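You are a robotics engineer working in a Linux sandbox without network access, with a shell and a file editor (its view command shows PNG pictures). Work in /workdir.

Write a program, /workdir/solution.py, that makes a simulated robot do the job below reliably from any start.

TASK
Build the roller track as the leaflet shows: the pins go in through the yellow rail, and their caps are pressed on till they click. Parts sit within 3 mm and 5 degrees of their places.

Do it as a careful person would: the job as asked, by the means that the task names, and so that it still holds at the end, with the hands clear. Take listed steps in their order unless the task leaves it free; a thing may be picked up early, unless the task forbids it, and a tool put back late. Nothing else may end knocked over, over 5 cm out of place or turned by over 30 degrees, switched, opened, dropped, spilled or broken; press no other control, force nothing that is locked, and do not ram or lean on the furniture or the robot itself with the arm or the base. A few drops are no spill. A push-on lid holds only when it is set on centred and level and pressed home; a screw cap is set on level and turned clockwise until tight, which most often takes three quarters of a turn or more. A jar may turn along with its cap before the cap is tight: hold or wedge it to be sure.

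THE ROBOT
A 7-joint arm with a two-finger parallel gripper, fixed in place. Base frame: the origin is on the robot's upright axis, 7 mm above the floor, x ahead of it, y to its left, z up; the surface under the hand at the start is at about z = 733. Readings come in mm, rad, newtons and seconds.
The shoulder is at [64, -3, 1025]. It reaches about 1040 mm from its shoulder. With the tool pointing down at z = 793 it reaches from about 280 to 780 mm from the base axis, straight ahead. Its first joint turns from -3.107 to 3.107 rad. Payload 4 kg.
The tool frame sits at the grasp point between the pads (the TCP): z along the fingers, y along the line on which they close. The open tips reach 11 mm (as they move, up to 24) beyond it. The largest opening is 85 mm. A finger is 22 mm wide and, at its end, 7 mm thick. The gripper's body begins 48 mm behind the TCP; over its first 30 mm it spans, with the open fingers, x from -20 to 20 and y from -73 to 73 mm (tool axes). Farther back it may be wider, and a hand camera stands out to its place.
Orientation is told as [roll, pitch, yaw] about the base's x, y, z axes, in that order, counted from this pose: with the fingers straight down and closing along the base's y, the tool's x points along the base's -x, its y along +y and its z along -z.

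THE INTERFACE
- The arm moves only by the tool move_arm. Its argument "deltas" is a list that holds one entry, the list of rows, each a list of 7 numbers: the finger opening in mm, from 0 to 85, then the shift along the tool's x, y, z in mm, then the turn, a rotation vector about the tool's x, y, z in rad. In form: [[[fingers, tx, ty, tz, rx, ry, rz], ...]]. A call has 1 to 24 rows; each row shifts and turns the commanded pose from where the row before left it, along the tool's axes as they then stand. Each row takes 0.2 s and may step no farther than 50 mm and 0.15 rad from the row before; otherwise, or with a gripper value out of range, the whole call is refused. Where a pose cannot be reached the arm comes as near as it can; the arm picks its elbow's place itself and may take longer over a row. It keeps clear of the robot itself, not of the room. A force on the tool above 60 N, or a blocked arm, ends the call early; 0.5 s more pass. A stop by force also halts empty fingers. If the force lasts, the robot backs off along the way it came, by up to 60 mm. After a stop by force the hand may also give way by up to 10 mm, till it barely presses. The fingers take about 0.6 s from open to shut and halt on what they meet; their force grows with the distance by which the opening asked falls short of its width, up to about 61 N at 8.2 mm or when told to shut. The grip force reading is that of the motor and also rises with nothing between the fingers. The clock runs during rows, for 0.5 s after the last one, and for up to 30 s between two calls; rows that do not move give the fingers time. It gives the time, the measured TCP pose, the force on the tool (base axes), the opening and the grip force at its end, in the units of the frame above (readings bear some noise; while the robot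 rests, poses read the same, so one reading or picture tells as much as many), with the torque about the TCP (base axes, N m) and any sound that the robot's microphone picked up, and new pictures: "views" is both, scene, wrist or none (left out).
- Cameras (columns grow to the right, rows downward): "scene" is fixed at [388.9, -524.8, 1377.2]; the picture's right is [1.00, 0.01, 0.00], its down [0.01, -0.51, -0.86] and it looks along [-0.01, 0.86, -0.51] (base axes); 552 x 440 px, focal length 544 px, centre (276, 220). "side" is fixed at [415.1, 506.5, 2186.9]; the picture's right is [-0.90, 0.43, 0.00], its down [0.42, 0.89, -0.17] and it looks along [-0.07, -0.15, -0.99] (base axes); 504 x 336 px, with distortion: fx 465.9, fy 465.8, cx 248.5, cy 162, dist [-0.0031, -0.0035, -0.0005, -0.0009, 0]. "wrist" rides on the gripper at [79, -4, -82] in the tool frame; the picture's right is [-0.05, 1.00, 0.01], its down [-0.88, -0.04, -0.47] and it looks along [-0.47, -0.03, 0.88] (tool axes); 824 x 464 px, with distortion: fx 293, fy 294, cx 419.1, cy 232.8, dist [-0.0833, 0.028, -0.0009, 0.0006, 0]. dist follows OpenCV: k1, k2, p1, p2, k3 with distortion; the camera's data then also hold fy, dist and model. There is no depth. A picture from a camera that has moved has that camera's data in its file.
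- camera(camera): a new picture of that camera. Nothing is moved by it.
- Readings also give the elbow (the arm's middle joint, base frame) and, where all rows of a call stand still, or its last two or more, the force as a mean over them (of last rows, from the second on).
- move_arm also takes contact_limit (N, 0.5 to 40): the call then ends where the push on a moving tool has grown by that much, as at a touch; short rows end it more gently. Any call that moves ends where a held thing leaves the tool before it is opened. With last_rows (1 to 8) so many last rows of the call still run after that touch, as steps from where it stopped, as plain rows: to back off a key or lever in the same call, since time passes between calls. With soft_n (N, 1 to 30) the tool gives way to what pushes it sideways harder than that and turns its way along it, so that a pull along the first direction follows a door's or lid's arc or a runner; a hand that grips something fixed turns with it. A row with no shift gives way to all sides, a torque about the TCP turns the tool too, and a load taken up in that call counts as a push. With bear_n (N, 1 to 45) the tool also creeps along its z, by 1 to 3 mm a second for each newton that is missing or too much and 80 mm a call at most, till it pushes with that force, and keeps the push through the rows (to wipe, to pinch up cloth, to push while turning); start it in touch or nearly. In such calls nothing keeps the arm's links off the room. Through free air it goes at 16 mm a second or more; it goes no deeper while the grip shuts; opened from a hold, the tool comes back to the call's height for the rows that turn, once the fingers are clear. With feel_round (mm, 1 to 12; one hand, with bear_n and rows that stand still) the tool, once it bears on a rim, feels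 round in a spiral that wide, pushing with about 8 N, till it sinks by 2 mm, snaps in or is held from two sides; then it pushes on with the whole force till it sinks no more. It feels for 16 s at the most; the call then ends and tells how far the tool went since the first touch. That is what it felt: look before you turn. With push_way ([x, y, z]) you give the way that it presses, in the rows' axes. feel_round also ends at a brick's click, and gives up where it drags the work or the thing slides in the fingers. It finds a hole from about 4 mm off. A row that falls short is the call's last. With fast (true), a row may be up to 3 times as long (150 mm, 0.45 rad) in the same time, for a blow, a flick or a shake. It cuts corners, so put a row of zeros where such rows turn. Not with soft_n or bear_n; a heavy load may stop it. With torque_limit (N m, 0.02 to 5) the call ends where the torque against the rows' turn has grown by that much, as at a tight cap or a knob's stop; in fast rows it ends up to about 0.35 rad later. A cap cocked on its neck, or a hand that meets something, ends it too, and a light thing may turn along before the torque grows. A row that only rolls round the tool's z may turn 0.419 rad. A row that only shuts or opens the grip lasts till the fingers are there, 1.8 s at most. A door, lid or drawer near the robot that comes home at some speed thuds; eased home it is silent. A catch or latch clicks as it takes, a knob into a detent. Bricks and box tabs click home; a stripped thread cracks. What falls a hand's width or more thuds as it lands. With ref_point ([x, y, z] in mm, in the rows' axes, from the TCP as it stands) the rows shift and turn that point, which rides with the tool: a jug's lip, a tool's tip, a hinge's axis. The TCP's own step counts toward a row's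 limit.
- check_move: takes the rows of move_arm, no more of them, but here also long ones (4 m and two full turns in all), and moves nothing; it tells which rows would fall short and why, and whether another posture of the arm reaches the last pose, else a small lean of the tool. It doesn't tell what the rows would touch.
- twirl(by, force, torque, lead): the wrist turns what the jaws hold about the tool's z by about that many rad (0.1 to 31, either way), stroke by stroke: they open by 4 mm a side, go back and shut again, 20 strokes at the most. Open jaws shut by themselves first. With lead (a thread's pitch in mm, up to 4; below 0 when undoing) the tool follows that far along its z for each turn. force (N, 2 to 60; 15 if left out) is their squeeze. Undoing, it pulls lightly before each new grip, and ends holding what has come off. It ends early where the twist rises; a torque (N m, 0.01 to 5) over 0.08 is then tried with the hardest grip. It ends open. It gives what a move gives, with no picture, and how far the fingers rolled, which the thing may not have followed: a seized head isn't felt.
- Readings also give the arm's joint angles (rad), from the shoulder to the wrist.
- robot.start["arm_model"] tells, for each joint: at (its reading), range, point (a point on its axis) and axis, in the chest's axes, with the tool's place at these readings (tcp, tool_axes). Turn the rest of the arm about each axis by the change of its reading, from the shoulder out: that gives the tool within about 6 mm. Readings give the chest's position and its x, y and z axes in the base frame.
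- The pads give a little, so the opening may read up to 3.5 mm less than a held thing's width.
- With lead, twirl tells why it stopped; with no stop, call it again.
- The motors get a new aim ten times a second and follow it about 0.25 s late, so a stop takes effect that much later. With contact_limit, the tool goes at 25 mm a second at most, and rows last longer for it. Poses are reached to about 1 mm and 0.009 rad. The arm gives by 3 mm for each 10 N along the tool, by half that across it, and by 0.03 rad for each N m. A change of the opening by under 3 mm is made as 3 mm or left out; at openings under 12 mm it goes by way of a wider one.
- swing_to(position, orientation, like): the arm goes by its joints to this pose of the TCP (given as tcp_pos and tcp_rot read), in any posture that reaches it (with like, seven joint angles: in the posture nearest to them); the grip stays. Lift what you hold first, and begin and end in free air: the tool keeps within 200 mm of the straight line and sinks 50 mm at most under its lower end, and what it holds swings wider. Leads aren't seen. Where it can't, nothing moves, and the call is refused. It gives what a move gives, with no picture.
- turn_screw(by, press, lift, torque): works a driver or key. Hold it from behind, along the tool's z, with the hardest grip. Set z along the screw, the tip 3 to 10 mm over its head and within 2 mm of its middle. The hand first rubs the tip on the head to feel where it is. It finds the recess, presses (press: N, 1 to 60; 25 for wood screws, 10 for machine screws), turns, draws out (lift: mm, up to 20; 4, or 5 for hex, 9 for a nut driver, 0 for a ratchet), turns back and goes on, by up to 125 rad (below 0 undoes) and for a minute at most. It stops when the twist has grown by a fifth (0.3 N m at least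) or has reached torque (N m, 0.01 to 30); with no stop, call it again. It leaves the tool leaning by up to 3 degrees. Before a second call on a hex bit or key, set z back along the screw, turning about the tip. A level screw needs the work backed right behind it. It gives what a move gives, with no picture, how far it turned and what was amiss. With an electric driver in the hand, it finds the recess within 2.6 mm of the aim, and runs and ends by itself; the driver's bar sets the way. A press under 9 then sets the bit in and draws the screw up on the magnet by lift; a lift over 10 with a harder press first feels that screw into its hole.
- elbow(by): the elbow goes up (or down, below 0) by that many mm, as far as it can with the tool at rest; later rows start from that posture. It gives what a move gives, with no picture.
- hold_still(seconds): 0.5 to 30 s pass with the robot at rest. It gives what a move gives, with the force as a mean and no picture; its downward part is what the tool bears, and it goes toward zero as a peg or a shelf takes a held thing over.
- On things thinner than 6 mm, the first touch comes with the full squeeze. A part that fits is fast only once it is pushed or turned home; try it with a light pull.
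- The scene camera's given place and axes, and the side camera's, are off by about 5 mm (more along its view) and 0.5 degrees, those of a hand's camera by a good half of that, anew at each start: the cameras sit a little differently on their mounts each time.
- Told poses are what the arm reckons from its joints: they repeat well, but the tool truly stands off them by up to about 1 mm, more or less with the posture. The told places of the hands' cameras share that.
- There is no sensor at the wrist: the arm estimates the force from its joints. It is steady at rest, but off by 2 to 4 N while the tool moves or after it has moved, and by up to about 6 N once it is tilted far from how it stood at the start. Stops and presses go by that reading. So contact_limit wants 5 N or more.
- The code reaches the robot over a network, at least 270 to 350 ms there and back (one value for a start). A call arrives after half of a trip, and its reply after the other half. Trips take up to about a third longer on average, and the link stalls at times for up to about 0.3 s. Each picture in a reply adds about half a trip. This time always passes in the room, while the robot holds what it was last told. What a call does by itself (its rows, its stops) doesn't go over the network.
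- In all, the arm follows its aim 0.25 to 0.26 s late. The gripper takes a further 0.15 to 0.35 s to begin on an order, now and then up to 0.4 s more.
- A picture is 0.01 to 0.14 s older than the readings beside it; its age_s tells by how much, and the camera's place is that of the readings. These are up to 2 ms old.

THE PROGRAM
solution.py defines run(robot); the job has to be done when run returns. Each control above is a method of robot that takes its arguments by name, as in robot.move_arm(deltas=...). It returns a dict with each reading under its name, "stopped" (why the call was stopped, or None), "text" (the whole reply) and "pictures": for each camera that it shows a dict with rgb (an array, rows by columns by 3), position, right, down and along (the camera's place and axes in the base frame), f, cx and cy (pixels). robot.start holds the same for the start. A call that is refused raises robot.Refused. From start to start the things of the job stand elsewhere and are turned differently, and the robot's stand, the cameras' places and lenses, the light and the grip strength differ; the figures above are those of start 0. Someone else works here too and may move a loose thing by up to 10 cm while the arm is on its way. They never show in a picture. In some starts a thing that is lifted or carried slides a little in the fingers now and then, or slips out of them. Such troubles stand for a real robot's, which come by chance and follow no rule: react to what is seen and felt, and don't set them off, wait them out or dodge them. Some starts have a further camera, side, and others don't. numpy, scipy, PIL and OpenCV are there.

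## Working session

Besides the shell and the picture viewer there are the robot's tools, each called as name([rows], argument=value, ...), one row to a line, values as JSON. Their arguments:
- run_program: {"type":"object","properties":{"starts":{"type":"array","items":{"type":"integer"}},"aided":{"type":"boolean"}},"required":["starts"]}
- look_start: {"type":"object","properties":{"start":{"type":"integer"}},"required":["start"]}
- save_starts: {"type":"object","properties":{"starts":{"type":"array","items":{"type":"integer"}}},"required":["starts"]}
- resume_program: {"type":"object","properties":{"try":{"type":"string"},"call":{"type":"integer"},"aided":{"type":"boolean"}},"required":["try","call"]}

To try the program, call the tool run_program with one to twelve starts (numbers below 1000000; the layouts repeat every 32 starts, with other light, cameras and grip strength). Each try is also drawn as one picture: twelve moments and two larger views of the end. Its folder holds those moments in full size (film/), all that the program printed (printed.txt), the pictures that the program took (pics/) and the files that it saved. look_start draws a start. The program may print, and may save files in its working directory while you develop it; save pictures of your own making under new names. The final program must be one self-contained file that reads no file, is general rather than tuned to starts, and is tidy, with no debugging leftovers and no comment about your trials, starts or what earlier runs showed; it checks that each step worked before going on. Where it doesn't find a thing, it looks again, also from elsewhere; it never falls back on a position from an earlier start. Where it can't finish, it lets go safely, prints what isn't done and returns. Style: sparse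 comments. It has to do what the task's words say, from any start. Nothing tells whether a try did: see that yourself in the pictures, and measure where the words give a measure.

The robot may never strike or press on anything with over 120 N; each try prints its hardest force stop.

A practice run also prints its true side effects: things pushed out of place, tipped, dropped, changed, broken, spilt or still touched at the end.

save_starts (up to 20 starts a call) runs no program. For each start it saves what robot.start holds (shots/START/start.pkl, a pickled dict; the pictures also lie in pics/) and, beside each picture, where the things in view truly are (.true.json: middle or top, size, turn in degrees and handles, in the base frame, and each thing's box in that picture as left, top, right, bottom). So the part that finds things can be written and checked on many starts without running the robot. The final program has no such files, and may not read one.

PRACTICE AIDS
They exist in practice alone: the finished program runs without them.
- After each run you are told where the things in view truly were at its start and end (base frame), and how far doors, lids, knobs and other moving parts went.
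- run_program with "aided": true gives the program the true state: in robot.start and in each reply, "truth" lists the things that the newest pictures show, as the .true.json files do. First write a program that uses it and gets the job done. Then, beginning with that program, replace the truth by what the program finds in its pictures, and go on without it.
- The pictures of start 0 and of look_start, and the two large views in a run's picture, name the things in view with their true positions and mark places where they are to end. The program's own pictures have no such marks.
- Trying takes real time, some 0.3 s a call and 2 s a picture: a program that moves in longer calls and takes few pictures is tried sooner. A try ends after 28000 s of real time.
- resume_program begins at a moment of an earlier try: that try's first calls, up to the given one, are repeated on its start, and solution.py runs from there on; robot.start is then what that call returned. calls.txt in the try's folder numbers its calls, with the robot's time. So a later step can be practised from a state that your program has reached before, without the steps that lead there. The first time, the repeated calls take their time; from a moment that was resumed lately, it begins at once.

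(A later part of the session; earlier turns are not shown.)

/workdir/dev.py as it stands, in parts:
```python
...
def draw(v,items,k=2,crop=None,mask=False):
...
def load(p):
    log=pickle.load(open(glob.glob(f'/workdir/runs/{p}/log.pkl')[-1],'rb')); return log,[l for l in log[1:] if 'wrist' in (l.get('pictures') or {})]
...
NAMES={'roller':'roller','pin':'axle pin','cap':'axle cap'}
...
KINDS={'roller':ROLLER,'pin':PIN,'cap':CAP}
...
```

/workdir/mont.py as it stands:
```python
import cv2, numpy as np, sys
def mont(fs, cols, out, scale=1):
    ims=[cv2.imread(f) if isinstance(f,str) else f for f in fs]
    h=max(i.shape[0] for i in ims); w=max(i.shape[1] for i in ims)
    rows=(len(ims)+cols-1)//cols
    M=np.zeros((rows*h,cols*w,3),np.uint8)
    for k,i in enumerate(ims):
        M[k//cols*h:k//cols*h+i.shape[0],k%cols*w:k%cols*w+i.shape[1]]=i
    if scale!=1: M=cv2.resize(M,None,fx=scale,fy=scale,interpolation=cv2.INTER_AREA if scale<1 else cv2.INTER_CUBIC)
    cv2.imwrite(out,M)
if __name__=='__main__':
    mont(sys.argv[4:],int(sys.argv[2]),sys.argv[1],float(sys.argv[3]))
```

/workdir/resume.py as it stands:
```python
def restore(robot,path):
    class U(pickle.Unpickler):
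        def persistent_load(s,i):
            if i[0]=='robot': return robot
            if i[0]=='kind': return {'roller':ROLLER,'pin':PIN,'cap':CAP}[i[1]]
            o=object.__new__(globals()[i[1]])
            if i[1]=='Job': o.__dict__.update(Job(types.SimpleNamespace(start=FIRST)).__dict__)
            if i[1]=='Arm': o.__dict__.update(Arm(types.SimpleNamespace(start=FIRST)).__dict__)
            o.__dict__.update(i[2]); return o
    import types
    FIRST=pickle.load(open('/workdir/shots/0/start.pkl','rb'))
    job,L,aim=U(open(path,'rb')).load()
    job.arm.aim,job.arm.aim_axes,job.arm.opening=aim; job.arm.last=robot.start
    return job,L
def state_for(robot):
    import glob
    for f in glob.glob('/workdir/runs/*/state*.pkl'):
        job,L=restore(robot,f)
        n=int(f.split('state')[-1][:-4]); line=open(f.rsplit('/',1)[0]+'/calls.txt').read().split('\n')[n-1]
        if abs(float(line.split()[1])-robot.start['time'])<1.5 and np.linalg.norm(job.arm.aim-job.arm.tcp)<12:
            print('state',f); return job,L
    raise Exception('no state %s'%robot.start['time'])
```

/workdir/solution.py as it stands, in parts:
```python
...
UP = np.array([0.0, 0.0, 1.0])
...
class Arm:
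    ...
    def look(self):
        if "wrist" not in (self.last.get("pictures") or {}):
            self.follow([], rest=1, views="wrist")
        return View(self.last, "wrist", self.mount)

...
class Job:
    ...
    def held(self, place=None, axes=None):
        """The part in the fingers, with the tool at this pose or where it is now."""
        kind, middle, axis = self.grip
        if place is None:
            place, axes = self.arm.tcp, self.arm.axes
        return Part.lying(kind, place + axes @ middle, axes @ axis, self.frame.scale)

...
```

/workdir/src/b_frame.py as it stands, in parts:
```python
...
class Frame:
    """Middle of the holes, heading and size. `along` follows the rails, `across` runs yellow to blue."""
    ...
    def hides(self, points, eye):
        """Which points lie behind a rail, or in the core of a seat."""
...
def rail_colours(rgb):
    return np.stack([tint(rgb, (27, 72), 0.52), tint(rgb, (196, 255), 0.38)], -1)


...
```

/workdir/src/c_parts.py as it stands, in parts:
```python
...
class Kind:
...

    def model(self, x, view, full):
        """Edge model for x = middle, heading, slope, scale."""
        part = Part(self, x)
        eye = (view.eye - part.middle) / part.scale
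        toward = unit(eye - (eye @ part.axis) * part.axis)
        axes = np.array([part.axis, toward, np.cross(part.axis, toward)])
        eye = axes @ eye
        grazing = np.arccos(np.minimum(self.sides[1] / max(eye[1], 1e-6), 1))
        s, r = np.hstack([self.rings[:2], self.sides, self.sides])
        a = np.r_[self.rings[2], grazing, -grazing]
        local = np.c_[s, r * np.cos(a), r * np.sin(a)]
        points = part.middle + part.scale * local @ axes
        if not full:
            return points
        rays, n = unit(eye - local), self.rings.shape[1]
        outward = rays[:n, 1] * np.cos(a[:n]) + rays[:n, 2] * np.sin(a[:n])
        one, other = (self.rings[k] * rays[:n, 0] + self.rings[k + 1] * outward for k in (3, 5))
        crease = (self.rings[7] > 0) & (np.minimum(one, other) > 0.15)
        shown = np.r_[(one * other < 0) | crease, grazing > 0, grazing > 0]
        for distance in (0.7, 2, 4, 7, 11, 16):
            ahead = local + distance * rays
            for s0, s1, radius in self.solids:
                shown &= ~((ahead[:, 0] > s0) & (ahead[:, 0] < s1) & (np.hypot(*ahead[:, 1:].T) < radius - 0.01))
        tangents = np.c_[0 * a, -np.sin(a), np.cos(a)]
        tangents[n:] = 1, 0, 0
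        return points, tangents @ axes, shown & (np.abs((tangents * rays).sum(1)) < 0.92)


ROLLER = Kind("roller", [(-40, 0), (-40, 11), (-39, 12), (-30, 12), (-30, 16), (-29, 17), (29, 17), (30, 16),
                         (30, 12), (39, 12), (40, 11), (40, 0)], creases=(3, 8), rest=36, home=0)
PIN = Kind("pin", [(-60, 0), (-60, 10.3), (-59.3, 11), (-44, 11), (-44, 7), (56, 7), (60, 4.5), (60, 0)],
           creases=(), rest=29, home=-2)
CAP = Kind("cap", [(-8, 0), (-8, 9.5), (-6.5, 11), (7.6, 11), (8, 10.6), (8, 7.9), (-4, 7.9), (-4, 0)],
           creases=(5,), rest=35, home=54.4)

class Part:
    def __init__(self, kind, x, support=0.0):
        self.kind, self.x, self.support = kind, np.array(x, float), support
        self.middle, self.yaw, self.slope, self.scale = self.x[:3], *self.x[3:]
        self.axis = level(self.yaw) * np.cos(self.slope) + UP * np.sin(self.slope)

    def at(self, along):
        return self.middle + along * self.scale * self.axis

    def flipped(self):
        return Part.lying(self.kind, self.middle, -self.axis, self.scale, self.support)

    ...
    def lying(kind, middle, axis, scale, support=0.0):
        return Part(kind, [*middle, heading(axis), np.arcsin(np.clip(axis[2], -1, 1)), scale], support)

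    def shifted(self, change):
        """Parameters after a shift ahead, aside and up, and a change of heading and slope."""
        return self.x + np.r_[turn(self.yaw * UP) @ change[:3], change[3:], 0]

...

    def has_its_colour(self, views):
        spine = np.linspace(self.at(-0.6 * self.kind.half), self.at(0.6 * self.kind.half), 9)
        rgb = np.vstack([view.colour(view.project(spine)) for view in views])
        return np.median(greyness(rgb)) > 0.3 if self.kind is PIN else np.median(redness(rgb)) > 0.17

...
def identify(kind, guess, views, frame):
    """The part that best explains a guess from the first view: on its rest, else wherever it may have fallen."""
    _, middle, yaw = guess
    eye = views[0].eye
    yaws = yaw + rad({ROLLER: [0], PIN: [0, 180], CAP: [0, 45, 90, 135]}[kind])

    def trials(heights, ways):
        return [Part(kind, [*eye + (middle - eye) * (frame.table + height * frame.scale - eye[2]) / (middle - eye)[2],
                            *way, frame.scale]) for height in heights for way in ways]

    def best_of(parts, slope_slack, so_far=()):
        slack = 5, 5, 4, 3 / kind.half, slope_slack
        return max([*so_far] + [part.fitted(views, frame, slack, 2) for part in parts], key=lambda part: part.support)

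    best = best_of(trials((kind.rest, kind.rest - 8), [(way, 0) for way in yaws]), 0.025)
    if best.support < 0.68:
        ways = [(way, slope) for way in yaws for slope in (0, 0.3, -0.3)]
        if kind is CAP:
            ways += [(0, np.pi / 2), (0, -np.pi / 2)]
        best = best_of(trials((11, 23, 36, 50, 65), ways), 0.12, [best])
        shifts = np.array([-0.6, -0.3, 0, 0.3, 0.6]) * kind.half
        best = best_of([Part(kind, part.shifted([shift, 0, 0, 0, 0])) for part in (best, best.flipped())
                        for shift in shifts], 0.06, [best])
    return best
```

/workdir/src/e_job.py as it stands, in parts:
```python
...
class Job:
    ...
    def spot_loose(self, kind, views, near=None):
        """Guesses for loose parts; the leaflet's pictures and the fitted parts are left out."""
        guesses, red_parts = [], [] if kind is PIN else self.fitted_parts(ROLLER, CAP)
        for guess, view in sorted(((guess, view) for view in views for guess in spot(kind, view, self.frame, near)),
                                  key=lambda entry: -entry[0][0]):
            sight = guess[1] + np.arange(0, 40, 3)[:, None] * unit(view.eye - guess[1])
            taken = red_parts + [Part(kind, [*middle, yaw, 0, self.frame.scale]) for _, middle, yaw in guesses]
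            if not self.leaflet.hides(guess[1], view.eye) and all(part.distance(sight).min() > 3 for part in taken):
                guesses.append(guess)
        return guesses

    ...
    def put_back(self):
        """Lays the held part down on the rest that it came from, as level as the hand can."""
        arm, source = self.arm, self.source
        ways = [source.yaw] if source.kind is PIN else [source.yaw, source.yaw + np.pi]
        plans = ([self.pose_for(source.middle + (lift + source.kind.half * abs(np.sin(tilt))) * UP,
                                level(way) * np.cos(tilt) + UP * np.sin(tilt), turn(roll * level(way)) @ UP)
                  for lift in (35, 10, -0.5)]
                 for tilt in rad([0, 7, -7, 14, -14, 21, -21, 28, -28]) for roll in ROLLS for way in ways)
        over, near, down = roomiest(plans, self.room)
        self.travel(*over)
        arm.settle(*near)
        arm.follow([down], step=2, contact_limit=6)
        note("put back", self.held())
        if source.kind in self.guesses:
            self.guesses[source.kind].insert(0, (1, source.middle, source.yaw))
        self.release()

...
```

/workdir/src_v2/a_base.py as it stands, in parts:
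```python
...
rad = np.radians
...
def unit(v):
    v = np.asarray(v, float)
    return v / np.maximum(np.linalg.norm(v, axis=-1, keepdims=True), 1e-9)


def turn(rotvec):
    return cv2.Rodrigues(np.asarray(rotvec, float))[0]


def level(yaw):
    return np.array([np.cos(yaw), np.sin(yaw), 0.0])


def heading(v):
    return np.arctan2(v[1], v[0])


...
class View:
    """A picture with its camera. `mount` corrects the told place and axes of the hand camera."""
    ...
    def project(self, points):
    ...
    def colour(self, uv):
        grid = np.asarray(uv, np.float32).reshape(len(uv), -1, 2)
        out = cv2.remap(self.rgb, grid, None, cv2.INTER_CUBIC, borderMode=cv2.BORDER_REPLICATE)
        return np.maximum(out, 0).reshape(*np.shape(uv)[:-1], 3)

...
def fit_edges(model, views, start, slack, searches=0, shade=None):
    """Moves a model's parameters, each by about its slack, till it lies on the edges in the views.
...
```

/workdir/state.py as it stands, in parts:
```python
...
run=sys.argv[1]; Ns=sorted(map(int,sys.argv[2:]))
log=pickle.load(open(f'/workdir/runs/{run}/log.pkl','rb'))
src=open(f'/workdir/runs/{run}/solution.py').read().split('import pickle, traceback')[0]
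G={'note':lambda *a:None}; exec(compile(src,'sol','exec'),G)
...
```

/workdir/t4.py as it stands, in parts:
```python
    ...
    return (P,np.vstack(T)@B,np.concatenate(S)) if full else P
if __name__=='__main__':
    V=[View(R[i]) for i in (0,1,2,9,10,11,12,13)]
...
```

View /workdir/v/a.png

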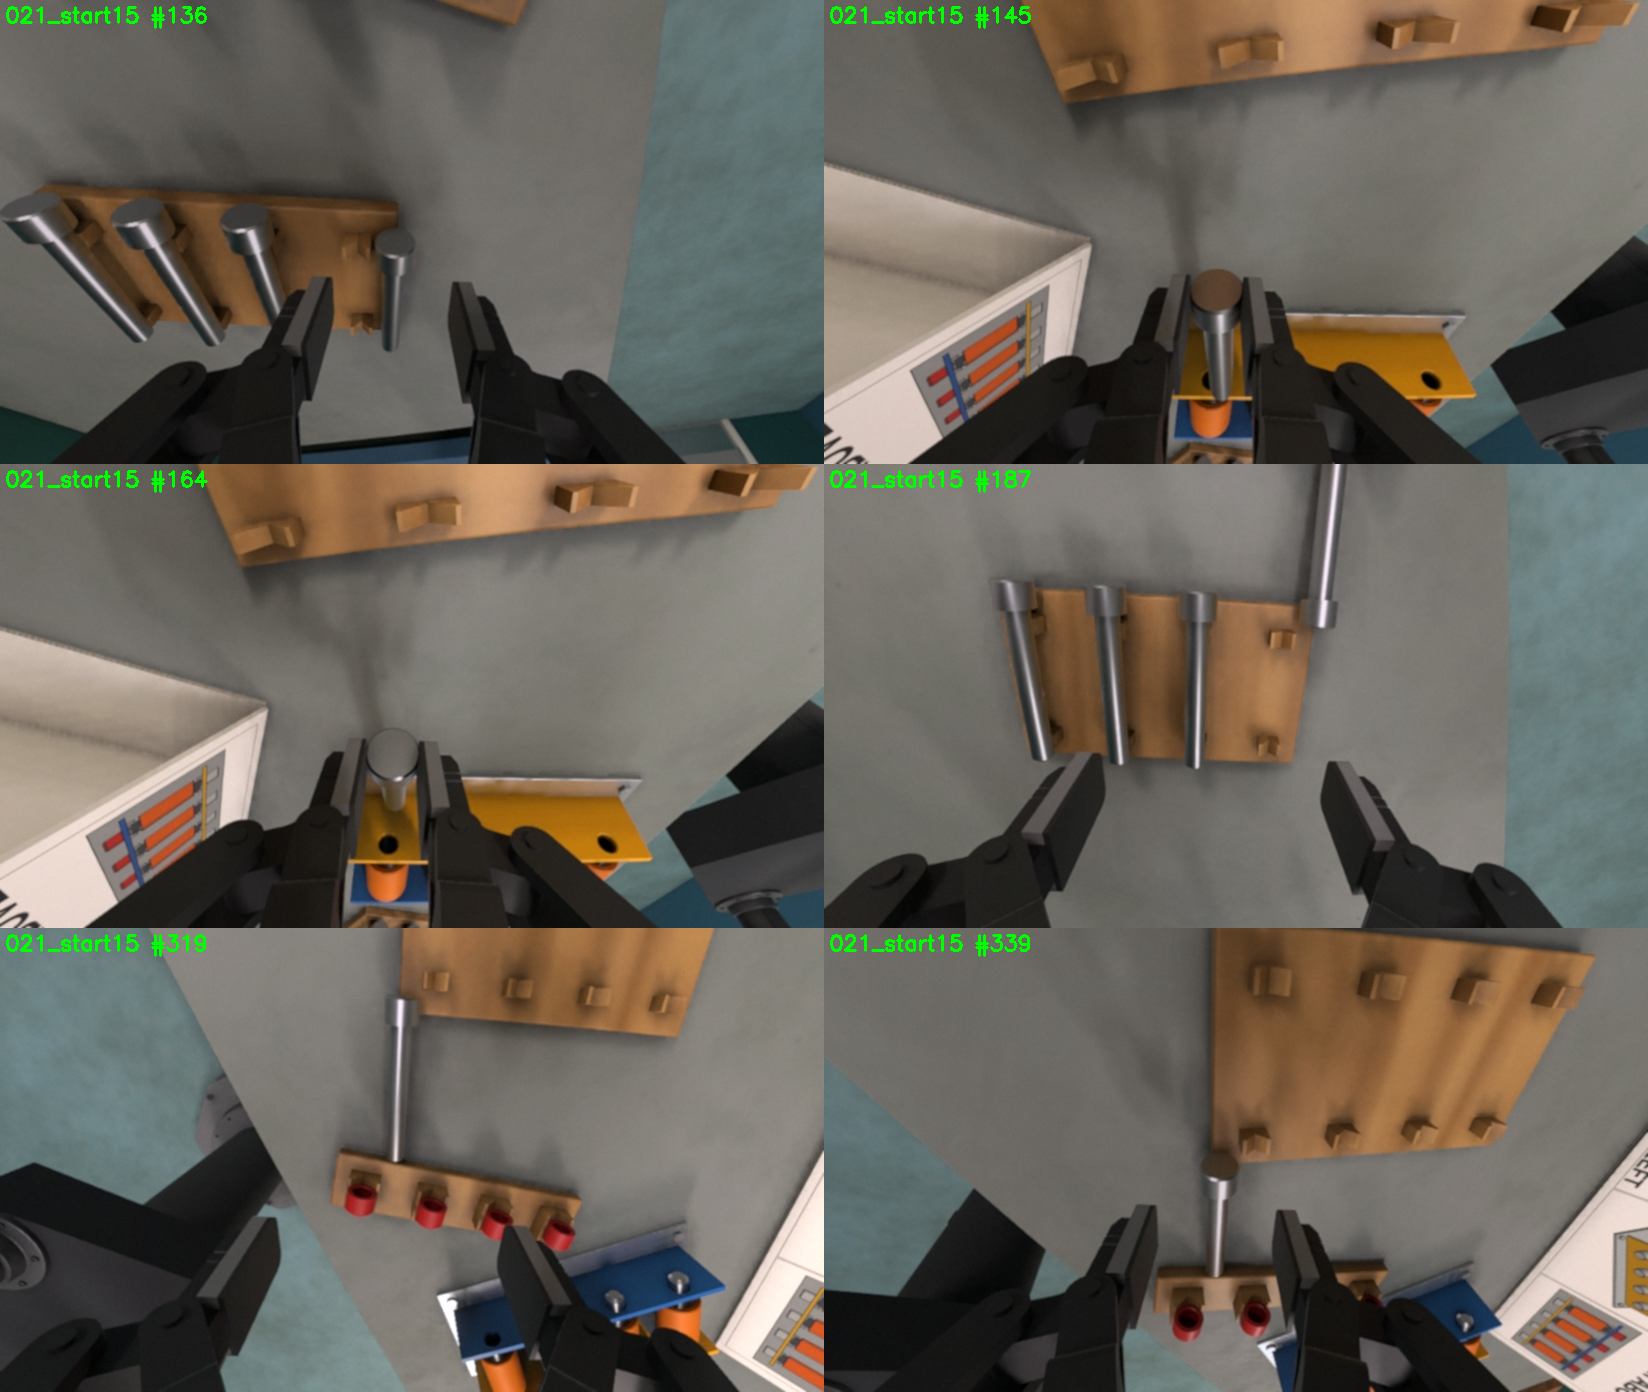

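```bash
cd /workdir
cat > holds.py <<'E'
# holds.py RUN: replay and record every check_hold input
import sys,pickle,numpy as np
for run in sys.argv[1:]:
    log=pickle.load(open(f'/workdir/runs/{run}/log.pkl','rb'))
    src=open(f'/workdir/runs/{run}/solution.py').read().split('import pickle, traceback')[0]
    G={'note':lambda *a:None,'print':lambda *a:None}; exec(compile(src,'sol','exec'),G)
    class Fake:
        class Refused(Exception): pass
        start=log[0]; n=0
        def __getattr__(s,name):
            def f(**k):
                s.n+=1; assert log[s.n]['_call'][0]==name,(s.n,name)
                return log[s.n]
            return f
    r=Fake(); out=[]; old=G['Job'].check_hold
    def new(self,*a,**k):
        self.arm.look(); h=self.held()
        out.append((run,r.n,h.kind.name,h.x,self.frame.x,self.arm.mount,log[r.n]))
        return old(self,*a,**k)
    G['Job'].check_hold=new
    try: G['run'](r)
    except Exception as e: print(run,repr(e))
    pickle.dump(out,open(f'/workdir/runs/{run}/holds.pkl','wb')); print(run,len(out))
E
(python3 holds.py 021_start15 021_start44 021_start4 021_start33 018_start35 018_start44 & python3 holds.py 021_start73 021_start25 018_start82 018_start88 018_start73; wait)
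```

```text
021_start73 12
021_start25 12
018_start82 12
018_start88 12
018_start73 7
021_start15 14
021_start44 15
021_start4 12
021_start33 12
018_start35 12
018_start44 19
```

```bash
cd /workdir && python3 - <<'E'
s=open('src/c_parts.py').read()
a=s.index('    def shifted(self, change):'); b=s.index('    def has_its_colour')
s=s[:a]+'''    def moved(self, change, pivot=0):
        """After a shift ahead, aside and up, and a change of heading and slope about a place on the axis."""
        part = Part(self.kind, self.x + np.r_[turn(self.yaw * UP) @ change[:3], change[3:], 0])
        part.middle += pivot * self.scale * (self.axis - part.axis)
        return part

    def fitted(self, views, frame, slack=(2, 2, 2, 0.04, 0.02), searches=1, pivot=0):
        def model(change, view, full):
            if not full:
                return self.kind.model(self.moved(change, pivot), view, False)
            points, tangents, shown = self.kind.model(self.moved(change, pivot), view, True)
            return points, tangents, shown & ~frame.hides(points, view.eye)

        change, support = fit_edges(model, views, np.zeros(5), slack, searches)
        return Part(self.kind, self.moved(change, pivot).x, support)

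'''+s[b:]
s=s.replace('''    def model(self, x, view, full):
        """Edge model for x = middle, heading, slope, scale."""
        part = Part(self, x)
''','''    def model(self, part, view, full):
        """A part's edge points; in full also their tangents and which of them show."""
''')
s=s.replace('''class Part:
''','''class Part:
    """A part at x = middle, heading, slope, scale."""

''')
s=s.replace('''[Part(kind, part.shifted([shift, 0, 0, 0, 0])) for part in (best, best.flipped())
                        for shift in shifts], 0.06, [best])''','''[part.moved([shift, 0, 0, 0, 0]) for part in (best, best.flipped()) for shift in shifts],
                       0.06, [best])''')
s+='''

def find_in_hand(before, view, frame):
    """A held part as it sits now. It may have slid up or down between the fingers, or turned there."""
    kind, views = before.kind, [view]
    pivot = (view.tcp + 18 * view.tool[:, 2] - before.middle) @ before.axis / before.scale
    askew = 0.03 if kind is PIN else 0.01

    def best_of(parts, slack, so_far):
        parts = [part.fitted(views, frame, slack, 2, pivot) for part in parts]
        part = max(parts, key=lambda part: part.support * part.has_its_colour(views))
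        return part if part.support > so_far.support + 0.08 else so_far

    best = before.fitted(views, frame, (0.5, 0.5, 0.3, 0.01, 0.02), 0, pivot)
    best = best_of([before], (0.4, 0.7, 3, askew, 0.07), best)
    if best.support < 0.62:
        lifts, angles = {CAP: (range(0, 60, 8), range(-90, 90, 30)), PIN: ((0, 15, 30, 45), range(-60, 31, 10)),
                         ROLLER: (range(-10, 50, 10), (-25, 0, 25))}[kind]
        best = best_of([before.moved([0, 0, lift, 0, rad(angle)], pivot) for lift in lifts for angle in angles],
                       (0.7, 0.7, 4, askew, 0.12), best)
    return best
'''
open('src/c_parts.py','w').write(s)
s=open('dev.py').read()
open('dev.py','w').write(s+'''
def drawp(v,parts,**k): return draw(v,[(p.kind.model,p) for p in parts],**k)
''')
E
cat > t15.py <<'E'
from dev import *
from multiprocessing import Pool
H=[h for f in sorted(glob.glob('runs/*/holds.pkl')) for h in pickle.load(open(f,'rb'))]
for run,base,n0,ns in (('022_start4','021_start4',284,(28,51,73,98,136,185,234,273)),('023_start4','021_start4',284,(72,97,149,171,264)),('024_start44','021_start44',338,(23,48))):
    h=[h for h in H if h[:2]==(base,n0)][0]; log,_=load(run); v0=View(h[6]); p=Part(CAP,h[3])
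    for n in ns:
        v=View(log[n]); R=v.tool@v0.tool.T
        H.append((run,n,'cap',Part.lying(CAP,v.tcp+R@(p.middle-v0.tcp),R@p.axis,p.scale).x,h[4],h[5],log[n]))
def one(h):
    run,n,k,x,fx,m,r=h; v=View(r,mount=m); b=Part(KINDS[k],x); t0=time.process_time()
    p=find_in_hand(b,v,Frame(fx))
    T=[t for t in r.get('truth',[]) if t['name']==NAMES[k]]
    if not T: return k,'%s %d no truth %.2f'%(run,n,p.support),None
    t=min(T,key=lambda t:np.linalg.norm(t['centre']-(v.tcp if k=='cap' else b.middle)))
    e=turn(-b.yaw*UP)@(p.middle-t['centre']); e0=turn(-b.yaw*UP)@(b.middle-t['centre'])
    ts=(90-t['tilt'])*(-1 if k=='cap' else 1); sl=np.degrees(np.arcsin(p.axis[2]))
    es=sl-ts if k!='roller' and abs(ts)<60 else abs(sl)-abs(ts)
    bad=np.abs(e).max()>1.6 or abs(es)>(1.5 if k=='pin' else 3.5) or p.support<.62 or np.abs(e0).max()>2
    im=drawp(v,[p],crop=((405,320),110,80))
    cv2.putText(im,f'{run[:3]}/{run[9:]} #{n}',(3,15),0,.5,(0,255,255),1)
    return k,('%s %d %s before %s now %s slope %.1f->%.1f true %d sup %.2f col %d t%.1f'%(run,n,k,e0.round(1),e.round(1),np.degrees(b.slope),sl,ts,p.support,p.has_its_colour([v]),time.process_time()-t0)) if bad else None,im
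if __name__=='__main__':
    R=sorted(Pool(2).map(one,H),key=lambda r:r[0]); print(len(R))
    for k,l,im in R:
        if l: print(l)
    mont([im for k,l,im in R if l and im is not None][-18:],6,'v/a.png',.85)
E
python3 t15.py
```

```text
154
018_start44 418 cap before [ 0.  -0.3 -4.7] now [ 0.  -0.5 -0. ] slope 0.1->-2.0 true 1 sup 0.85 col 1 t0.0
018_start44 441 cap before [ 0.5 -0.8 -1.3] now [ 0.5 -0.5 -1. ] slope 0.6->-0.1 true 6 sup 0.79 col 1 t0.0
021_start4 451 cap before [-0.5  0.4 -2.1] now [-0.4  0.2  0.5] slope 0.0->-0.2 true 0 sup 0.91 col 1 t0.0
021_start44 276 cap before [-0.2 -0.6 -2.9] now [-0.5 -0.5  0.2] slope -0.0->1.1 true 1 sup 0.71 col 1 t0.0
021_start44 411 cap before [ 1.5 -0.  -2.4] now [ 1.7 -0.1 -2.3] slope 0.1->0.2 true 0 sup 0.65 col 1 t0.0
021_start44 451 cap before [  0.2  -0.5 -48.2] now [-4.8 -0.4 -3.6] slope -0.1->-76.9 true 84 sup 0.57 col 1 t0.5
021_start44 469 cap before [ -0.5  -1.3 -48.1] now [-0.4 -0.8 -0.8] slope -0.2->2.9 true 84 sup 0.45 col 1 t0.5
022_start4 51 cap before [ 0.2  0.2 -4.7] now [ 0.   0.2 -0.6] slope -0.1->2.1 true 0 sup 0.88 col 1 t0.0
022_start4 73 cap before [-0.3  0.4 -3.9] now [-0.5  0.4 -0.2] slope -0.3->3.5 true 3 sup 0.84 col 1 t0.0
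022_start4 98 cap before [ 0.5 -0.5 -5.7] now [ 0.4 -0.5  0.1] slope -0.2->3.5 true 8 sup 0.73 col 1 t0.0
022_start4 136 cap before [  0.7   0.2 -21.9] now [-4.3  0.1 -4.7] slope 0.1->70.9 true 71 sup 0.60 col 1 t0.5
022_start4 185 cap before [  1.    0.5 -22.2] now [-3.9  0.3 -4.3] slope -0.2->73.3 true 72 sup 0.65 col 1 t0.4
022_start4 234 cap before [  1.2   0.1 -25.7] now [-3.2 -0.1 -2. ] slope -0.2->70.3 true 76 sup 0.64 col 1 t0.4
022_start4 273 cap before [  1.5  -0.5 -26.2] now [-3.  -0.8 -2. ] slope 0.1->71.5 true 76 sup 0.65 col 1 t0.4
023_start4 72 cap before [-0.3  0.5 -4.4] now [-0.5  0.6 -0.3] slope -0.2->5.3 true 5 sup 0.75 col 1 t0.0
023_start4 97 cap before [ 0.1  0.2 -5. ] now [-0.1  0.1 -1. ] slope 0.1->5.2 true 5 sup 0.80 col 1 t0.0
023_start4 149 cap before [-0.6  0.2 -5.5] now [-0.6  0.  -0.4] slope 0.2->5.2 true 10 sup 0.73 col 1 t0.0
023_start4 171 cap before [ 0.  -0.  -5.4] now [-0.  -0.1 -0.4] slope 0.2->5.9 true 12 sup 0.70 col 1 t0.0
023_start4 264 cap before [ 0.  -0.1 -6.2] now [-0.  -0.  -0.7] slope -0.2->5.3 true 15 sup 0.64 col 1 t0.0
024_start44 23 cap before [ 0.4 -1.1 -3. ] now [ 0.4 -0.8 -0.1] slope -0.3->-0.9 true -3 sup 0.81 col 1 t0.0
024_start44 48 cap before [  0.2  -1.5 -49.2] now [-3.3 -1.5 -3.6] slope -0.0->62.2 true 83 sup 0.41 col 1 t0.3
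018_start73 173 pin before [0.7 1.2 2.5] now [1.1 1.1 3. ] slope -4.1->-3.8 true -7 sup 0.77 col 1 t0.0
021_start15 145 pin before [ 1.6 -2.5  0.8] now [1.4 0.2 0.4] slope -4.0->-5.0 true -5 sup 0.67 col 1 t0.0
021_start15 164 pin before [ 5.4 -1.4 16.3] now [ -3.7  -1.9 -11.1] slope -4.2->-33.5 true -22 sup 0.71 col 1 t0.5
021_start15 351 pin before [ 0.5  0.8 -0.2] now [0.8 0.6 0.1] slope -4.1->-4.0 true -4 sup 0.60 col 1 t0.5
021_start25 152 pin before [-0.8 -2.8 -1.5] now [-0.8 -0.5 -0.1] slope -3.9->-4.0 true -4 sup 0.63 col 1 t0.0
021_start4 211 pin before [0.2 0.2 2.1] now [0.5 0.1 1.8] slope -3.9->-4.4 true -7 sup 0.75 col 1 t0.0
021_start73 240 pin before [ 0.7 -0.1  2.1] now [ 1.1 -0.1  2.3] slope -3.9->-4.0 true -7 sup 0.70 col 1 t0.0
```

```bash
cd /workdir && cat > t16.py <<'E'
from t15 import *
ims=[]
for h in H:
    if h[:2] in (('018_start73',173),('021_start4',211),('021_start73',240),('021_start15',164),('021_start15',145),('021_start15',203),('021_start25',152),('021_start15',351)):
        run,n,k,x,fx,m,r=h; v=View(r,mount=m); b=Part(KINDS[k],x); p=find_in_hand(b,v,Frame(fx))
        ims.append(drawp(v,[p],k=4,crop=((v.project(p.middle)[0],350),45,90),mask=True))
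mont(ims,4,'v/a.png',1)
E
python3 t16.py; grep -A4 "^#211 hold" runs/021_start4/notes.txt | cut -c1-100;  grep -A4 "^#240 hold" runs/021_start73/notes.txt | cut -c1-100
```

```text
#211 hold pin [0.13 0.02 -0.08] [0.01 -0.01] 0.75
#216 pin in 1.12 (0 0) [-2.1 -16.5 0.30]
#219 pin in 13.70 (0 3) [-1.8 -1.3 -1.6]
#220 pin in 99.11 () [-2.3 0.00 -3.0]
#227   !! insert_pin>push_pin_home stopped in row 13: the force on the tool changed by as much  
#240 hold pin [-0.06 0.41 0.12] [0.00 -0.01] 0.71
#242 pin in 1.50 (0 0) [0.40 -14.2 1.9]
#246 pin in 13.66 (0 3) [-1.8 -0.00 -1.1]
#247 pin in 99.53 () [-3.9 -0.09 0.40]
#254   !! insert_pin>push_pin_home stopped in row 13: the force on the tool changed by as much  
```

View /workdir/v/a.png

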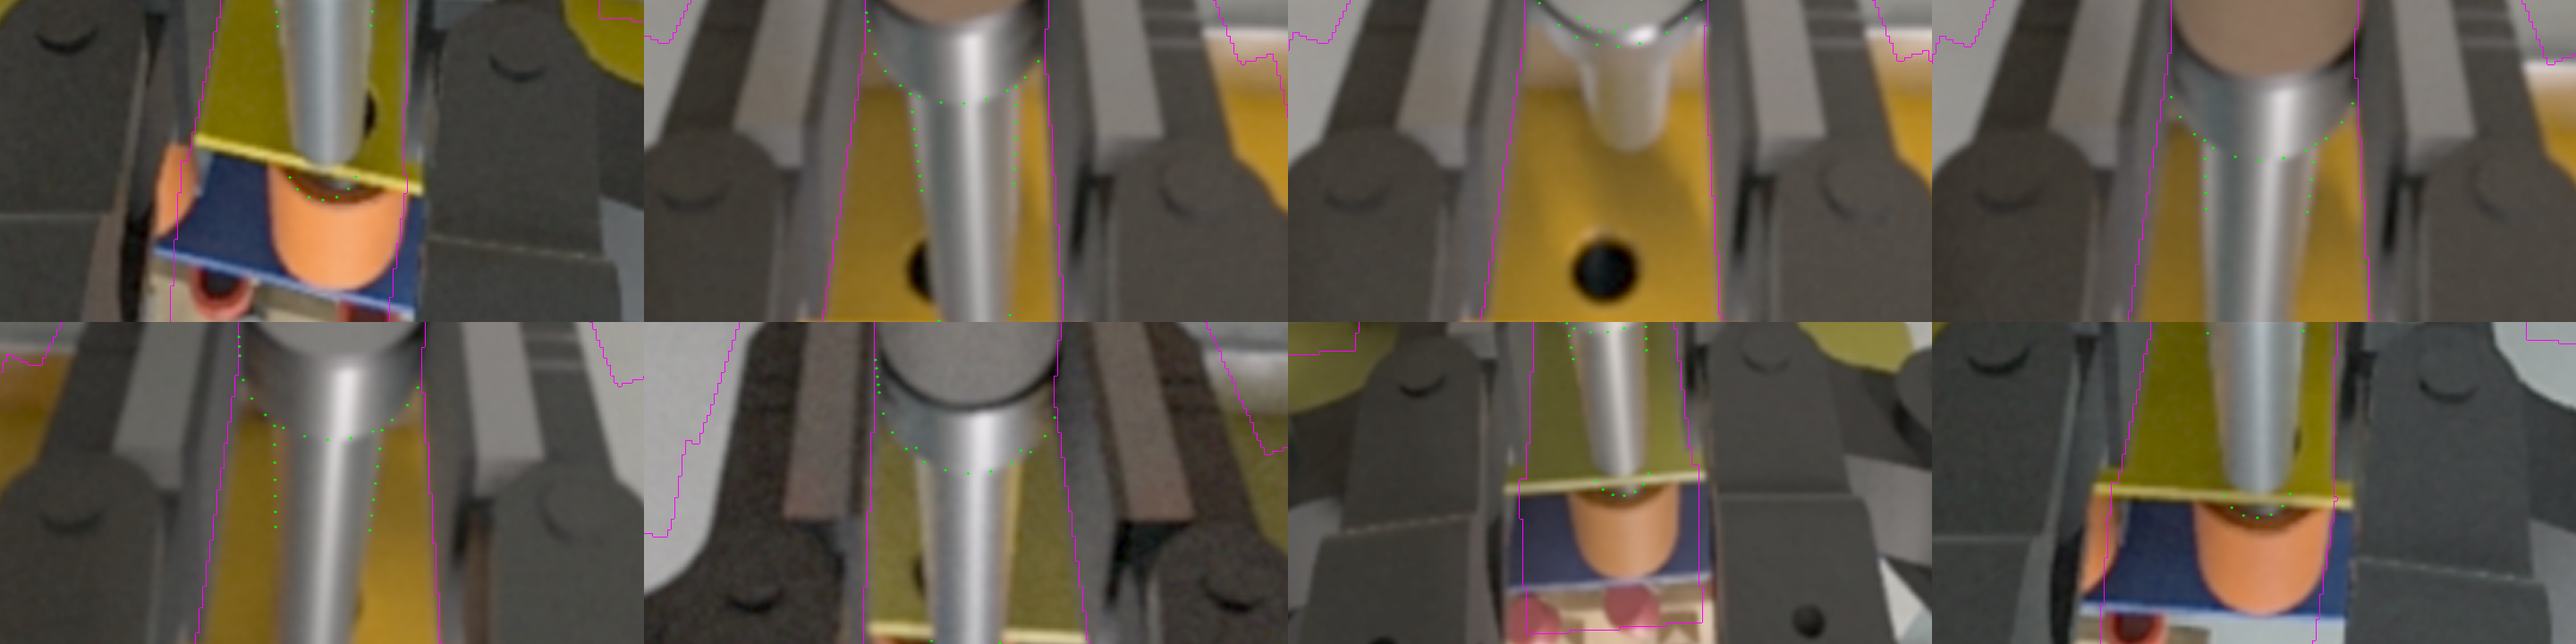

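```bash
cd /workdir && python3 - <<'E'
s=open('src/c_parts.py').read()
s=s.replace('''        return points, tangents @ axes, shown & (np.abs((tangents * rays).sum(1)) < 0.92)''','''        shown[:n] &= np.abs((tangents * rays).sum(1))[:n] < 0.92
        return points, tangents @ axes, shown''')
a=s.index('def find_in_hand')
s=s[:a]+'''def with_tip_seen(pin, view, pivot):
    """A held pin, tipped till its end lies where its steel gives way to the yellow of the rail behind it."""
    pins = [pin.moved([0, 0, 0, 0, slope - pin.slope], pivot) for slope in rad(np.arange(-32, 6, 0.2))]
    ends = [p.at(56) + 7 * p.scale * np.cross(p.axis, level(p.yaw + np.pi / 2)) for p in pins]
    yellow = rail_colours(view.colour(view.project([ends])))[0, :, 0]
    rise = ndimage.gaussian_filter1d(yellow, 4, order=1)
    return pins[rise.argmax()] if rise.max() > 0.06 else pin


def find_in_hand(before, view, frame):
    """A held part as it sits now. It may have slid up or down between the fingers, or turned there."""
    kind, views = before.kind, [view]
    pivot = (view.tcp + 18 * view.tool[:, 2] - before.middle) @ before.axis / before.scale
    slack = (0.4, 0.7, 3, 0.03, 0.05) if kind is PIN else (0.4, 0.7, 3, 0.01, 0.15)

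    def settled(part):
        return (with_tip_seen(part, view, pivot) if kind is PIN else part).fitted(
            views, frame, (0.5, 0.5, 0.3, 0.01, 0.02), 0, pivot)

    def best_of(parts, so_far):
        part = max((settled(part.fitted(views, frame, slack, 2, pivot)) for part in parts),
                   key=lambda part: part.support * part.has_its_colour(views))
        return part if part.support > so_far.support + 0.06 else so_far

    best = best_of([before], settled(before))
    if best.support < 0.58:
        angles = {CAP: range(-90, 90, 20), PIN: (-30, 0), ROLLER: (-25, 0, 25)}[kind]
        best = best_of([before.moved([0, 0, lift, 0, angle], pivot) for lift in range(0, 60, 7) for angle in rad(angles)],
                       best)
    return best
'''
open('src/c_parts.py','w').write(s)
E
python3 t15.py
```

```text
154
018_start44 418 cap before [ 0.  -0.3 -4.7] now [ 0.1 -0.6 -0. ] slope 0.1->-4.0 true 1 sup 0.91 col 1 t0.0
018_start44 441 cap before [ 0.5 -0.8 -1.3] now [ 0.5 -0.5 -0.9] slope 0.6->-1.7 true 6 sup 0.76 col 1 t0.0
021_start15 388 cap before [ 0.2 -0.4 -0.8] now [ 0.   0.1 -1.6] slope -0.2->1.4 true 0 sup 0.84 col 1 t0.0
021_start4 451 cap before [-0.5  0.4 -2.1] now [-0.4  0.2  0.5] slope 0.0->-0.5 true 0 sup 0.86 col 1 t0.0
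021_start44 276 cap before [-0.2 -0.6 -2.9] now [-0.6 -0.4  0.1] slope -0.0->2.8 true 1 sup 0.71 col 1 t0.0
021_start44 411 cap before [ 1.5 -0.  -2.4] now [ 1.4 -0.  -1.6] slope 0.1->-5.5 true 0 sup 0.90 col 1 t0.0
021_start44 451 cap before [  0.2  -0.5 -48.2] now [-0.5  0.1  0.9] slope -0.1->31.0 true 84 sup 0.61 col 1 t1.0
021_start44 469 cap before [ -0.5  -1.3 -48.1] now [-2.6 -0.9 -3.5] slope -0.2->46.1 true 84 sup 0.57 col 1 t1.0
022_start4 51 cap before [ 0.2  0.2 -4.7] now [-0.   0.2 -0.6] slope -0.1->2.3 true 0 sup 0.87 col 1 t0.0
022_start4 73 cap before [-0.3  0.4 -3.9] now [-0.6  0.3 -0.4] slope -0.3->4.7 true 3 sup 0.84 col 1 t0.0
022_start4 98 cap before [ 0.5 -0.5 -5.7] now [ 0.1 -0.5 -0.2] slope -0.2->9.9 true 8 sup 0.83 col 1 t0.0
022_start4 136 cap before [  0.7   0.2 -21.9] now [-4.4 -0.2 -4.8] slope 0.1->73.0 true 71 sup 0.68 col 1 t0.9
022_start4 185 cap before [  1.    0.5 -22.2] now [-4.2  0.3 -4.8] slope -0.2->74.8 true 72 sup 0.69 col 1 t0.9
022_start4 234 cap before [  1.2   0.1 -25.7] now [-4.6  0.2 -5.7] slope -0.2->79.3 true 76 sup 0.71 col 1 t1.0
022_start4 273 cap before [  1.5  -0.5 -26.2] now [-4.  -0.8 -5. ] slope 0.1->78.6 true 76 sup 0.67 col 1 t0.9
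023_start4 72 cap before [-0.3  0.5 -4.4] now [-0.6  0.7 -0.4] slope -0.2->7.1 true 5 sup 0.87 col 1 t0.0
023_start4 97 cap before [ 0.1  0.2 -5. ] now [-0.2  0.2 -1.1] slope 0.1->6.5 true 5 sup 0.87 col 1 t0.0
023_start4 149 cap before [-0.6  0.2 -5.5] now [-0.9  0.  -0.6] slope 0.2->12.2 true 10 sup 0.82 col 1 t0.0
023_start4 171 cap before [ 0.  -0.  -5.4] now [-0.4 -0.1 -0.7] slope 0.2->14.2 true 12 sup 0.84 col 1 t0.0
023_start4 264 cap before [ 0.  -0.1 -6.2] now [-0.2  0.1 -0.6] slope -0.2->16.5 true 15 sup 0.84 col 1 t0.0
024_start44 23 cap before [ 0.4 -1.1 -3. ] now [ 0.4 -0.8 -0.1] slope -0.3->-1.5 true -3 sup 0.81 col 1 t0.0
024_start44 48 cap before [  0.2  -1.5 -49.2] now [-2.7 -1.6 -5. ] slope -0.0->56.7 true 83 sup 0.43 col 1 t0.7
018_start73 141 pin before [ 0.7  0.2 -0.1] now [ 0.2 -2.  40.8] slope -3.9->-8.0 true -4 sup 0.57 col 1 t0.6
018_start73 173 pin before [0.7 1.2 2.5] now [1.2 1.2 2. ] slope -4.1->-4.9 true -7 sup 0.77 col 1 t0.0
021_start15 145 pin before [ 1.6 -2.5  0.8] now [1.6 0.6 3.6] slope -4.0->-1.2 true -5 sup 0.64 col 1 t0.1
021_start15 164 pin before [ 5.4 -1.4 16.3] now [-1.8 -7.2 -8.1] slope -4.2->-28.9 true -22 sup 0.45 col 1 t0.5
021_start15 351 pin before [ 0.5  0.8 -0.2] now [0.7 0.7 0. ] slope -4.1->-4.0 true -4 sup 0.57 col 1 t0.5
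021_start25 152 pin before [-0.8 -2.8 -1.5] now [-0.9 -0.5  0.1] slope -3.9->-3.9 true -4 sup 0.78 col 1 t0.0
021_start33 143 pin before [0.4 0.2 0. ] now [-8.3 -1.9 -5.4] slope -4.0->-33.2 true -5 sup 0.56 col 1 t0.6
021_start4 211 pin before [0.2 0.2 2.1] now [ 0.1 -0.1 -0.2] slope -3.9->-7.2 true -7 sup 0.85 col 1 t0.0
021_start73 145 pin before [ 0.6  0.4 -0.3] now [ 0.2 -1.7 41.6] slope -4.0->-7.5 true -4 sup 0.53 col 1 t0.6
021_start73 240 pin before [ 0.7 -0.1  2.1] now [ 1.1 -0.   2.2] slope -3.9->-4.0 true -7 sup 0.72 col 1 t0.0
018_start88 91 roller before [-0.6  0.3  0.8] now [-0.3  0.   1.6] slope -0.2->0.5 true 0 sup 0.85 col 1 t0.1
```

```bash
cd /workdir && cat > t16.py <<'E'
from t15 import *
ims=[]
for h in H:
    if h[:2] in (('018_start73',141),('021_start33',143),('021_start73',145),('021_start15',164),('021_start15',145),('021_start73',240)):
        run,n,k,x,fx,m,r=h; v=View(r,mount=m); b=Part(KINDS[k],x); p=with_tip_seen(b,v,-56)
        q=b.fitted([v],Frame(fx),(0.5, 0.5, 0.3, 0.01, 0.02),0,-56)
        print(run,n,np.degrees(p.slope),q.support)
        ims.append(drawp(v,[q],k=3,crop=((v.project(p.middle)[0],345),42,100),mask=True))
mont(ims,6,'v/a.png',1)
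E
python3 t16.py
```

```text
018_start73 141 -27.80000000000002 0.8303181
021_start15 145 -7.200000000000088 0.4229463
021_start15 164 -9.000000000000083 0.2616005
021_start33 143 -27.200000000000017 0.88370484
021_start73 145 -27.400000000000016 0.83428794
021_start73 240 -3.8579266959025342 0.7160487
```

View /workdir/v/a.png

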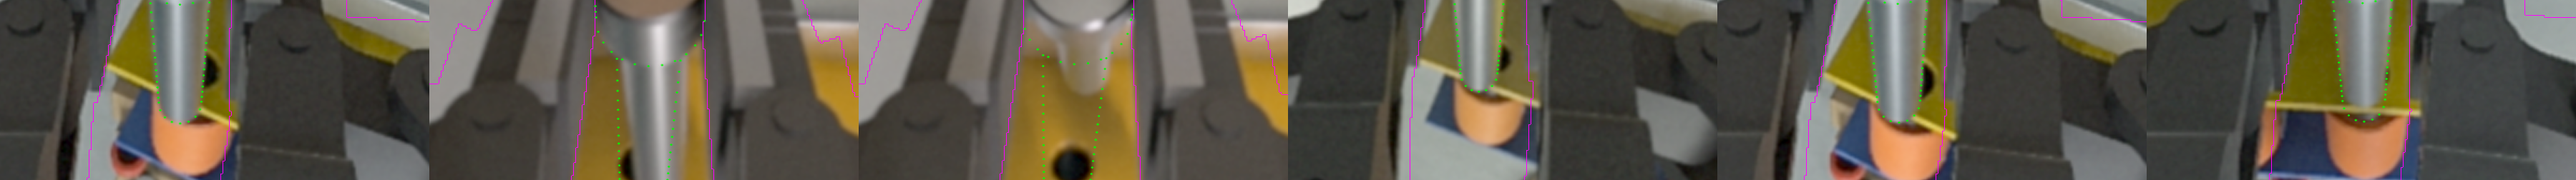

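```bash
cd /workdir && python3 - <<'E'
s=open('src/c_parts.py').read()
a=s.index('class Part:'); b=s.index('    def has_its_colour')
s=s[:a]+'''class Part:
    def __init__(self, kind, middle, axis, scale, support=0.0):
        self.kind, self.middle, self.axis, self.scale, self.support = kind, middle, axis, scale, support
        self.yaw, self.slope = heading(axis), np.arctan2(axis[2], np.hypot(*axis[:2]))

    def at(self, along):
        return self.middle + along * self.scale * self.axis

    def flipped(self):
        return Part(self.kind, self.middle, -self.axis, self.scale, self.support)

    def moved(self, shift, rotvec=(0, 0, 0), pivot=0):
        """After a shift, and a turn about a place on its axis."""
        axis = turn(rotvec) @ self.axis
        return Part(self.kind, self.at(pivot) + shift - pivot * self.scale * axis, axis, self.scale)

    def fitted(self, views, frame, slack=(2, 2, 2, 0.04, 0.02), searches=1, pivot=0, ways=None):
        """Fitted to the views by shifts ahead, aside and up, and by turns in heading and slope."""
        ways = turn(-self.yaw * UP) if ways is None else ways

        def changed(change):
            return self.moved(change[:3] @ ways, change[3] * ways[2] + change[4] * ways[1], pivot)

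        def model(change, view, full):
            if not full:
                return self.kind.model(changed(change), view, False)
            points, tangents, shown = self.kind.model(changed(change), view, True)
            return points, tangents, shown & ~frame.hides(points, view.eye)

        change, support = fit_edges(model, views, np.zeros(5), slack, searches)
        part = changed(change)
        part.support = support
        return part

'''+s[b:]
s=s.replace('''        return [Part(kind, [*eye + (middle - eye) * (frame.table + height * frame.scale - eye[2]) / (middle - eye)[2],
                            *way, frame.scale]) for height in heights for way in ways]''','''        return [Part(kind, eye + (middle - eye) * (frame.table + height * frame.scale - eye[2]) / (middle - eye)[2],
                     sloping(*way), frame.scale) for height in heights for way in ways]''')
s=s.replace("[part.moved([shift, 0, 0, 0, 0]) for part","[part.moved(shift * part.axis) for part")
a=s.index('def with_tip_seen')
s=s[:a]+'''def with_tip_seen(pin, view, pivot, side):
    """A held pin, tipped till its end lies where its steel gives way to the yellow of the rail behind it."""
    pins = [pin.moved(0, droop * side, pivot) for droop in rad(np.arange(26, -12, -0.2))]
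    ends = [tipped.at(56) + 7 * pin.scale * np.cross(tipped.axis, side) for tipped in pins]
    yellow = rail_colours(view.colour(view.project([ends])))[0, :, 0]
    rise = ndimage.gaussian_filter1d(yellow, 4, order=1) * (1 - np.cumsum(yellow) / 50)
    return pins[rise.argmax()] if rise.max() > 0.05 else pin


def find_in_hand(before, view, frame):
    """A held part as it sits now. It may have slid up or down between the fingers, or turned there."""
    kind, views = before.kind, [view]
    pivot = (view.tcp + 18 * view.tool[:, 2] - before.middle) @ before.axis / before.scale
    side = unit(np.cross(before.axis, view.tool[:, 2]))
    ways = np.array([before.axis, side, np.cross(before.axis, side)])
    slack = (0.4, 0.7, 3, 0.03, 0.05) if kind is PIN else (0.4, 0.7, 3, 0.01, 0.15)

    def settled(part):
        parts = [with_tip_seen(part, view, pivot, side), part] if kind is PIN else [part]
        parts = [part.fitted(views, frame, (0.5, 0.5, 0.3, 0.01, 0.02), 0, pivot, ways) for part in parts]
        return parts[0] if parts[0].support > parts[-1].support - 0.1 else parts[-1]

    def best_of(parts, so_far, margin):
        part = max((settled(part.fitted(views, frame, slack, 2, pivot, ways)) for part in parts),
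                   key=lambda part: part.support * part.has_its_colour(views))
        return part if part.support > so_far.support * so_far.has_its_colour(views) + margin else so_far

    best = best_of([before], settled(before), 0.06)
    if best.support < 0.6:
        angles = {CAP: range(-90, 90, 20), PIN: (0, 15, 30), ROLLER: (-25, 0, 25)}[kind]
        best = best_of([before.moved(-lift * view.tool[:, 2], angle * side, pivot)
                        for lift in range(0, 60, 7) for angle in rad(angles)], best, 0.12)
    return best
'''
open('src/c_parts.py','w').write(s)
s=open('src/a_base.py').read()
s=s.replace('''def heading(v):''','''def sloping(yaw, slope):
    return level(yaw) * np.cos(slope) + UP * np.sin(slope)


def heading(v):''')
open('src/a_base.py','w').write(s)
s=open('src/e_job.py').read()
s=s.replace('Part.lying(','Part(').replace("Part(kind, [*middle, yaw, 0, self.frame.scale])","Part(kind, middle, level(yaw), self.frame.scale)")
s=s.replace("level(way) * np.cos(tilt) + UP * np.sin(tilt)","sloping(way, tilt)")
open('src/e_job.py','w').write(s)
s=open('t15.py').read()
s=s.replace("H=[h for f","PX=lambda k,x:Part(k,x[:3],sloping(x[3],x[4]),x[5]); XP=lambda p:np.r_[p.middle,p.yaw,p.slope,p.scale]\nH=[h for f").replace("Part(CAP,h[3])","PX(CAP,h[3])").replace("Part.lying(CAP,v.tcp+R@(p.middle-v0.tcp),R@p.axis,p.scale).x","XP(Part(CAP,v.tcp+R@(p.middle-v0.tcp),R@p.axis,p.scale))").replace("Part(KINDS[k],x)","PX(KINDS[k],x)")
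open('t15.py','w').write(s)
E
sed -i 's/h.kind.name,h.x,/h.kind.name,np.r_[h.middle,h.yaw,h.slope,h.scale],/' holds.py; python3 t15.py | grep -v "02[23]_start4 .* cap"
```

```text
154
018_start44 418 cap before [ 0.  -0.3 -4.7] now [ 0.1 -0.6 -0. ] slope 0.1->-3.7 true 1 sup 0.86 col 1 t0.0
018_start44 441 cap before [ 0.5 -0.8 -1.3] now [ 0.7 -0.6 -1.2] slope 0.6->0.7 true 6 sup 0.79 col 1 t0.0
021_start15 388 cap before [ 0.2 -0.4 -0.8] now [ 0.   0.1 -1.7] slope -0.2->1.4 true 0 sup 0.81 col 1 t0.0
021_start4 451 cap before [-0.5  0.4 -2.1] now [-0.4  0.2  0.5] slope 0.0->-0.6 true 0 sup 0.86 col 1 t0.0
021_start44 276 cap before [-0.2 -0.6 -2.9] now [-0.6 -0.4  0.1] slope -0.0->2.7 true 1 sup 0.78 col 1 t0.0
021_start44 411 cap before [ 1.5 -0.  -2.4] now [ 1.3 -0.  -1.5] slope 0.1->-6.1 true 0 sup 0.94 col 1 t0.0
021_start44 451 cap before [  0.2  -0.5 -48.2] now [ 0.4 -0.  -0.5] slope -0.1->8.2 true 84 sup 0.59 col 1 t1.0
021_start44 469 cap before [ -0.5  -1.3 -48.1] now [-2.4 -0.7 -3.8] slope -0.2->47.0 true 84 sup 0.52 col 1 t1.0
024_start44 23 cap before [ 0.4 -1.1 -3. ] now [ 0.4 -0.8 -0.1] slope -0.3->-1.5 true -3 sup 0.81 col 1 t0.0
024_start44 48 cap before [  0.2  -1.5 -49.2] now [-3.5 -1.3 -3.4] slope -0.0->62.7 true 83 sup 0.50 col 1 t0.7
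018_start73 173 pin before [0.7 1.2 2.5] now [0.8 0.8 0.6] slope -4.1->-6.8 true -7 sup 0.87 col 1 t0.1
018_start82 174 pin before [ 0.4 -0.5 -0. ] now [ 0.7 -0.4  0.2] slope -4.1->-3.9 true -5 sup 0.62 col 1 t0.1
021_start15 145 pin before [ 1.6 -2.5  0.8] now [1.6 0.6 3.3] slope -4.0->-1.5 true -5 sup 0.69 col 1 t0.1
021_start15 164 pin before [ 5.4 -1.4 16.3] now [-1.   0.8  1.2] slope -4.2->-22.5 true -22 sup 0.60 col 1 t0.8
021_start15 351 pin before [ 0.5  0.8 -0.2] now [ 0.7  0.7 -0. ] slope -4.1->-4.1 true -4 sup 0.60 col 1 t0.8
021_start25 152 pin before [-0.8 -2.8 -1.5] now [-0.8 -0.4  0.1] slope -3.9->-3.9 true -4 sup 0.75 col 1 t0.1
021_start4 211 pin before [0.2 0.2 2.1] now [ 0.1 -0.1 -0.3] slope -3.9->-7.2 true -7 sup 0.85 col 1 t0.1
021_start73 240 pin before [ 0.7 -0.1  2.1] now [ 1.1 -0.   2.2] slope -3.9->-4.0 true -7 sup 0.72 col 1 t0.1
018_start88 91 roller before [-0.6  0.3  0.8] now [-0.3  0.   1.6] slope -0.2->0.5 true 0 sup 0.86 col 1 t0.1
```

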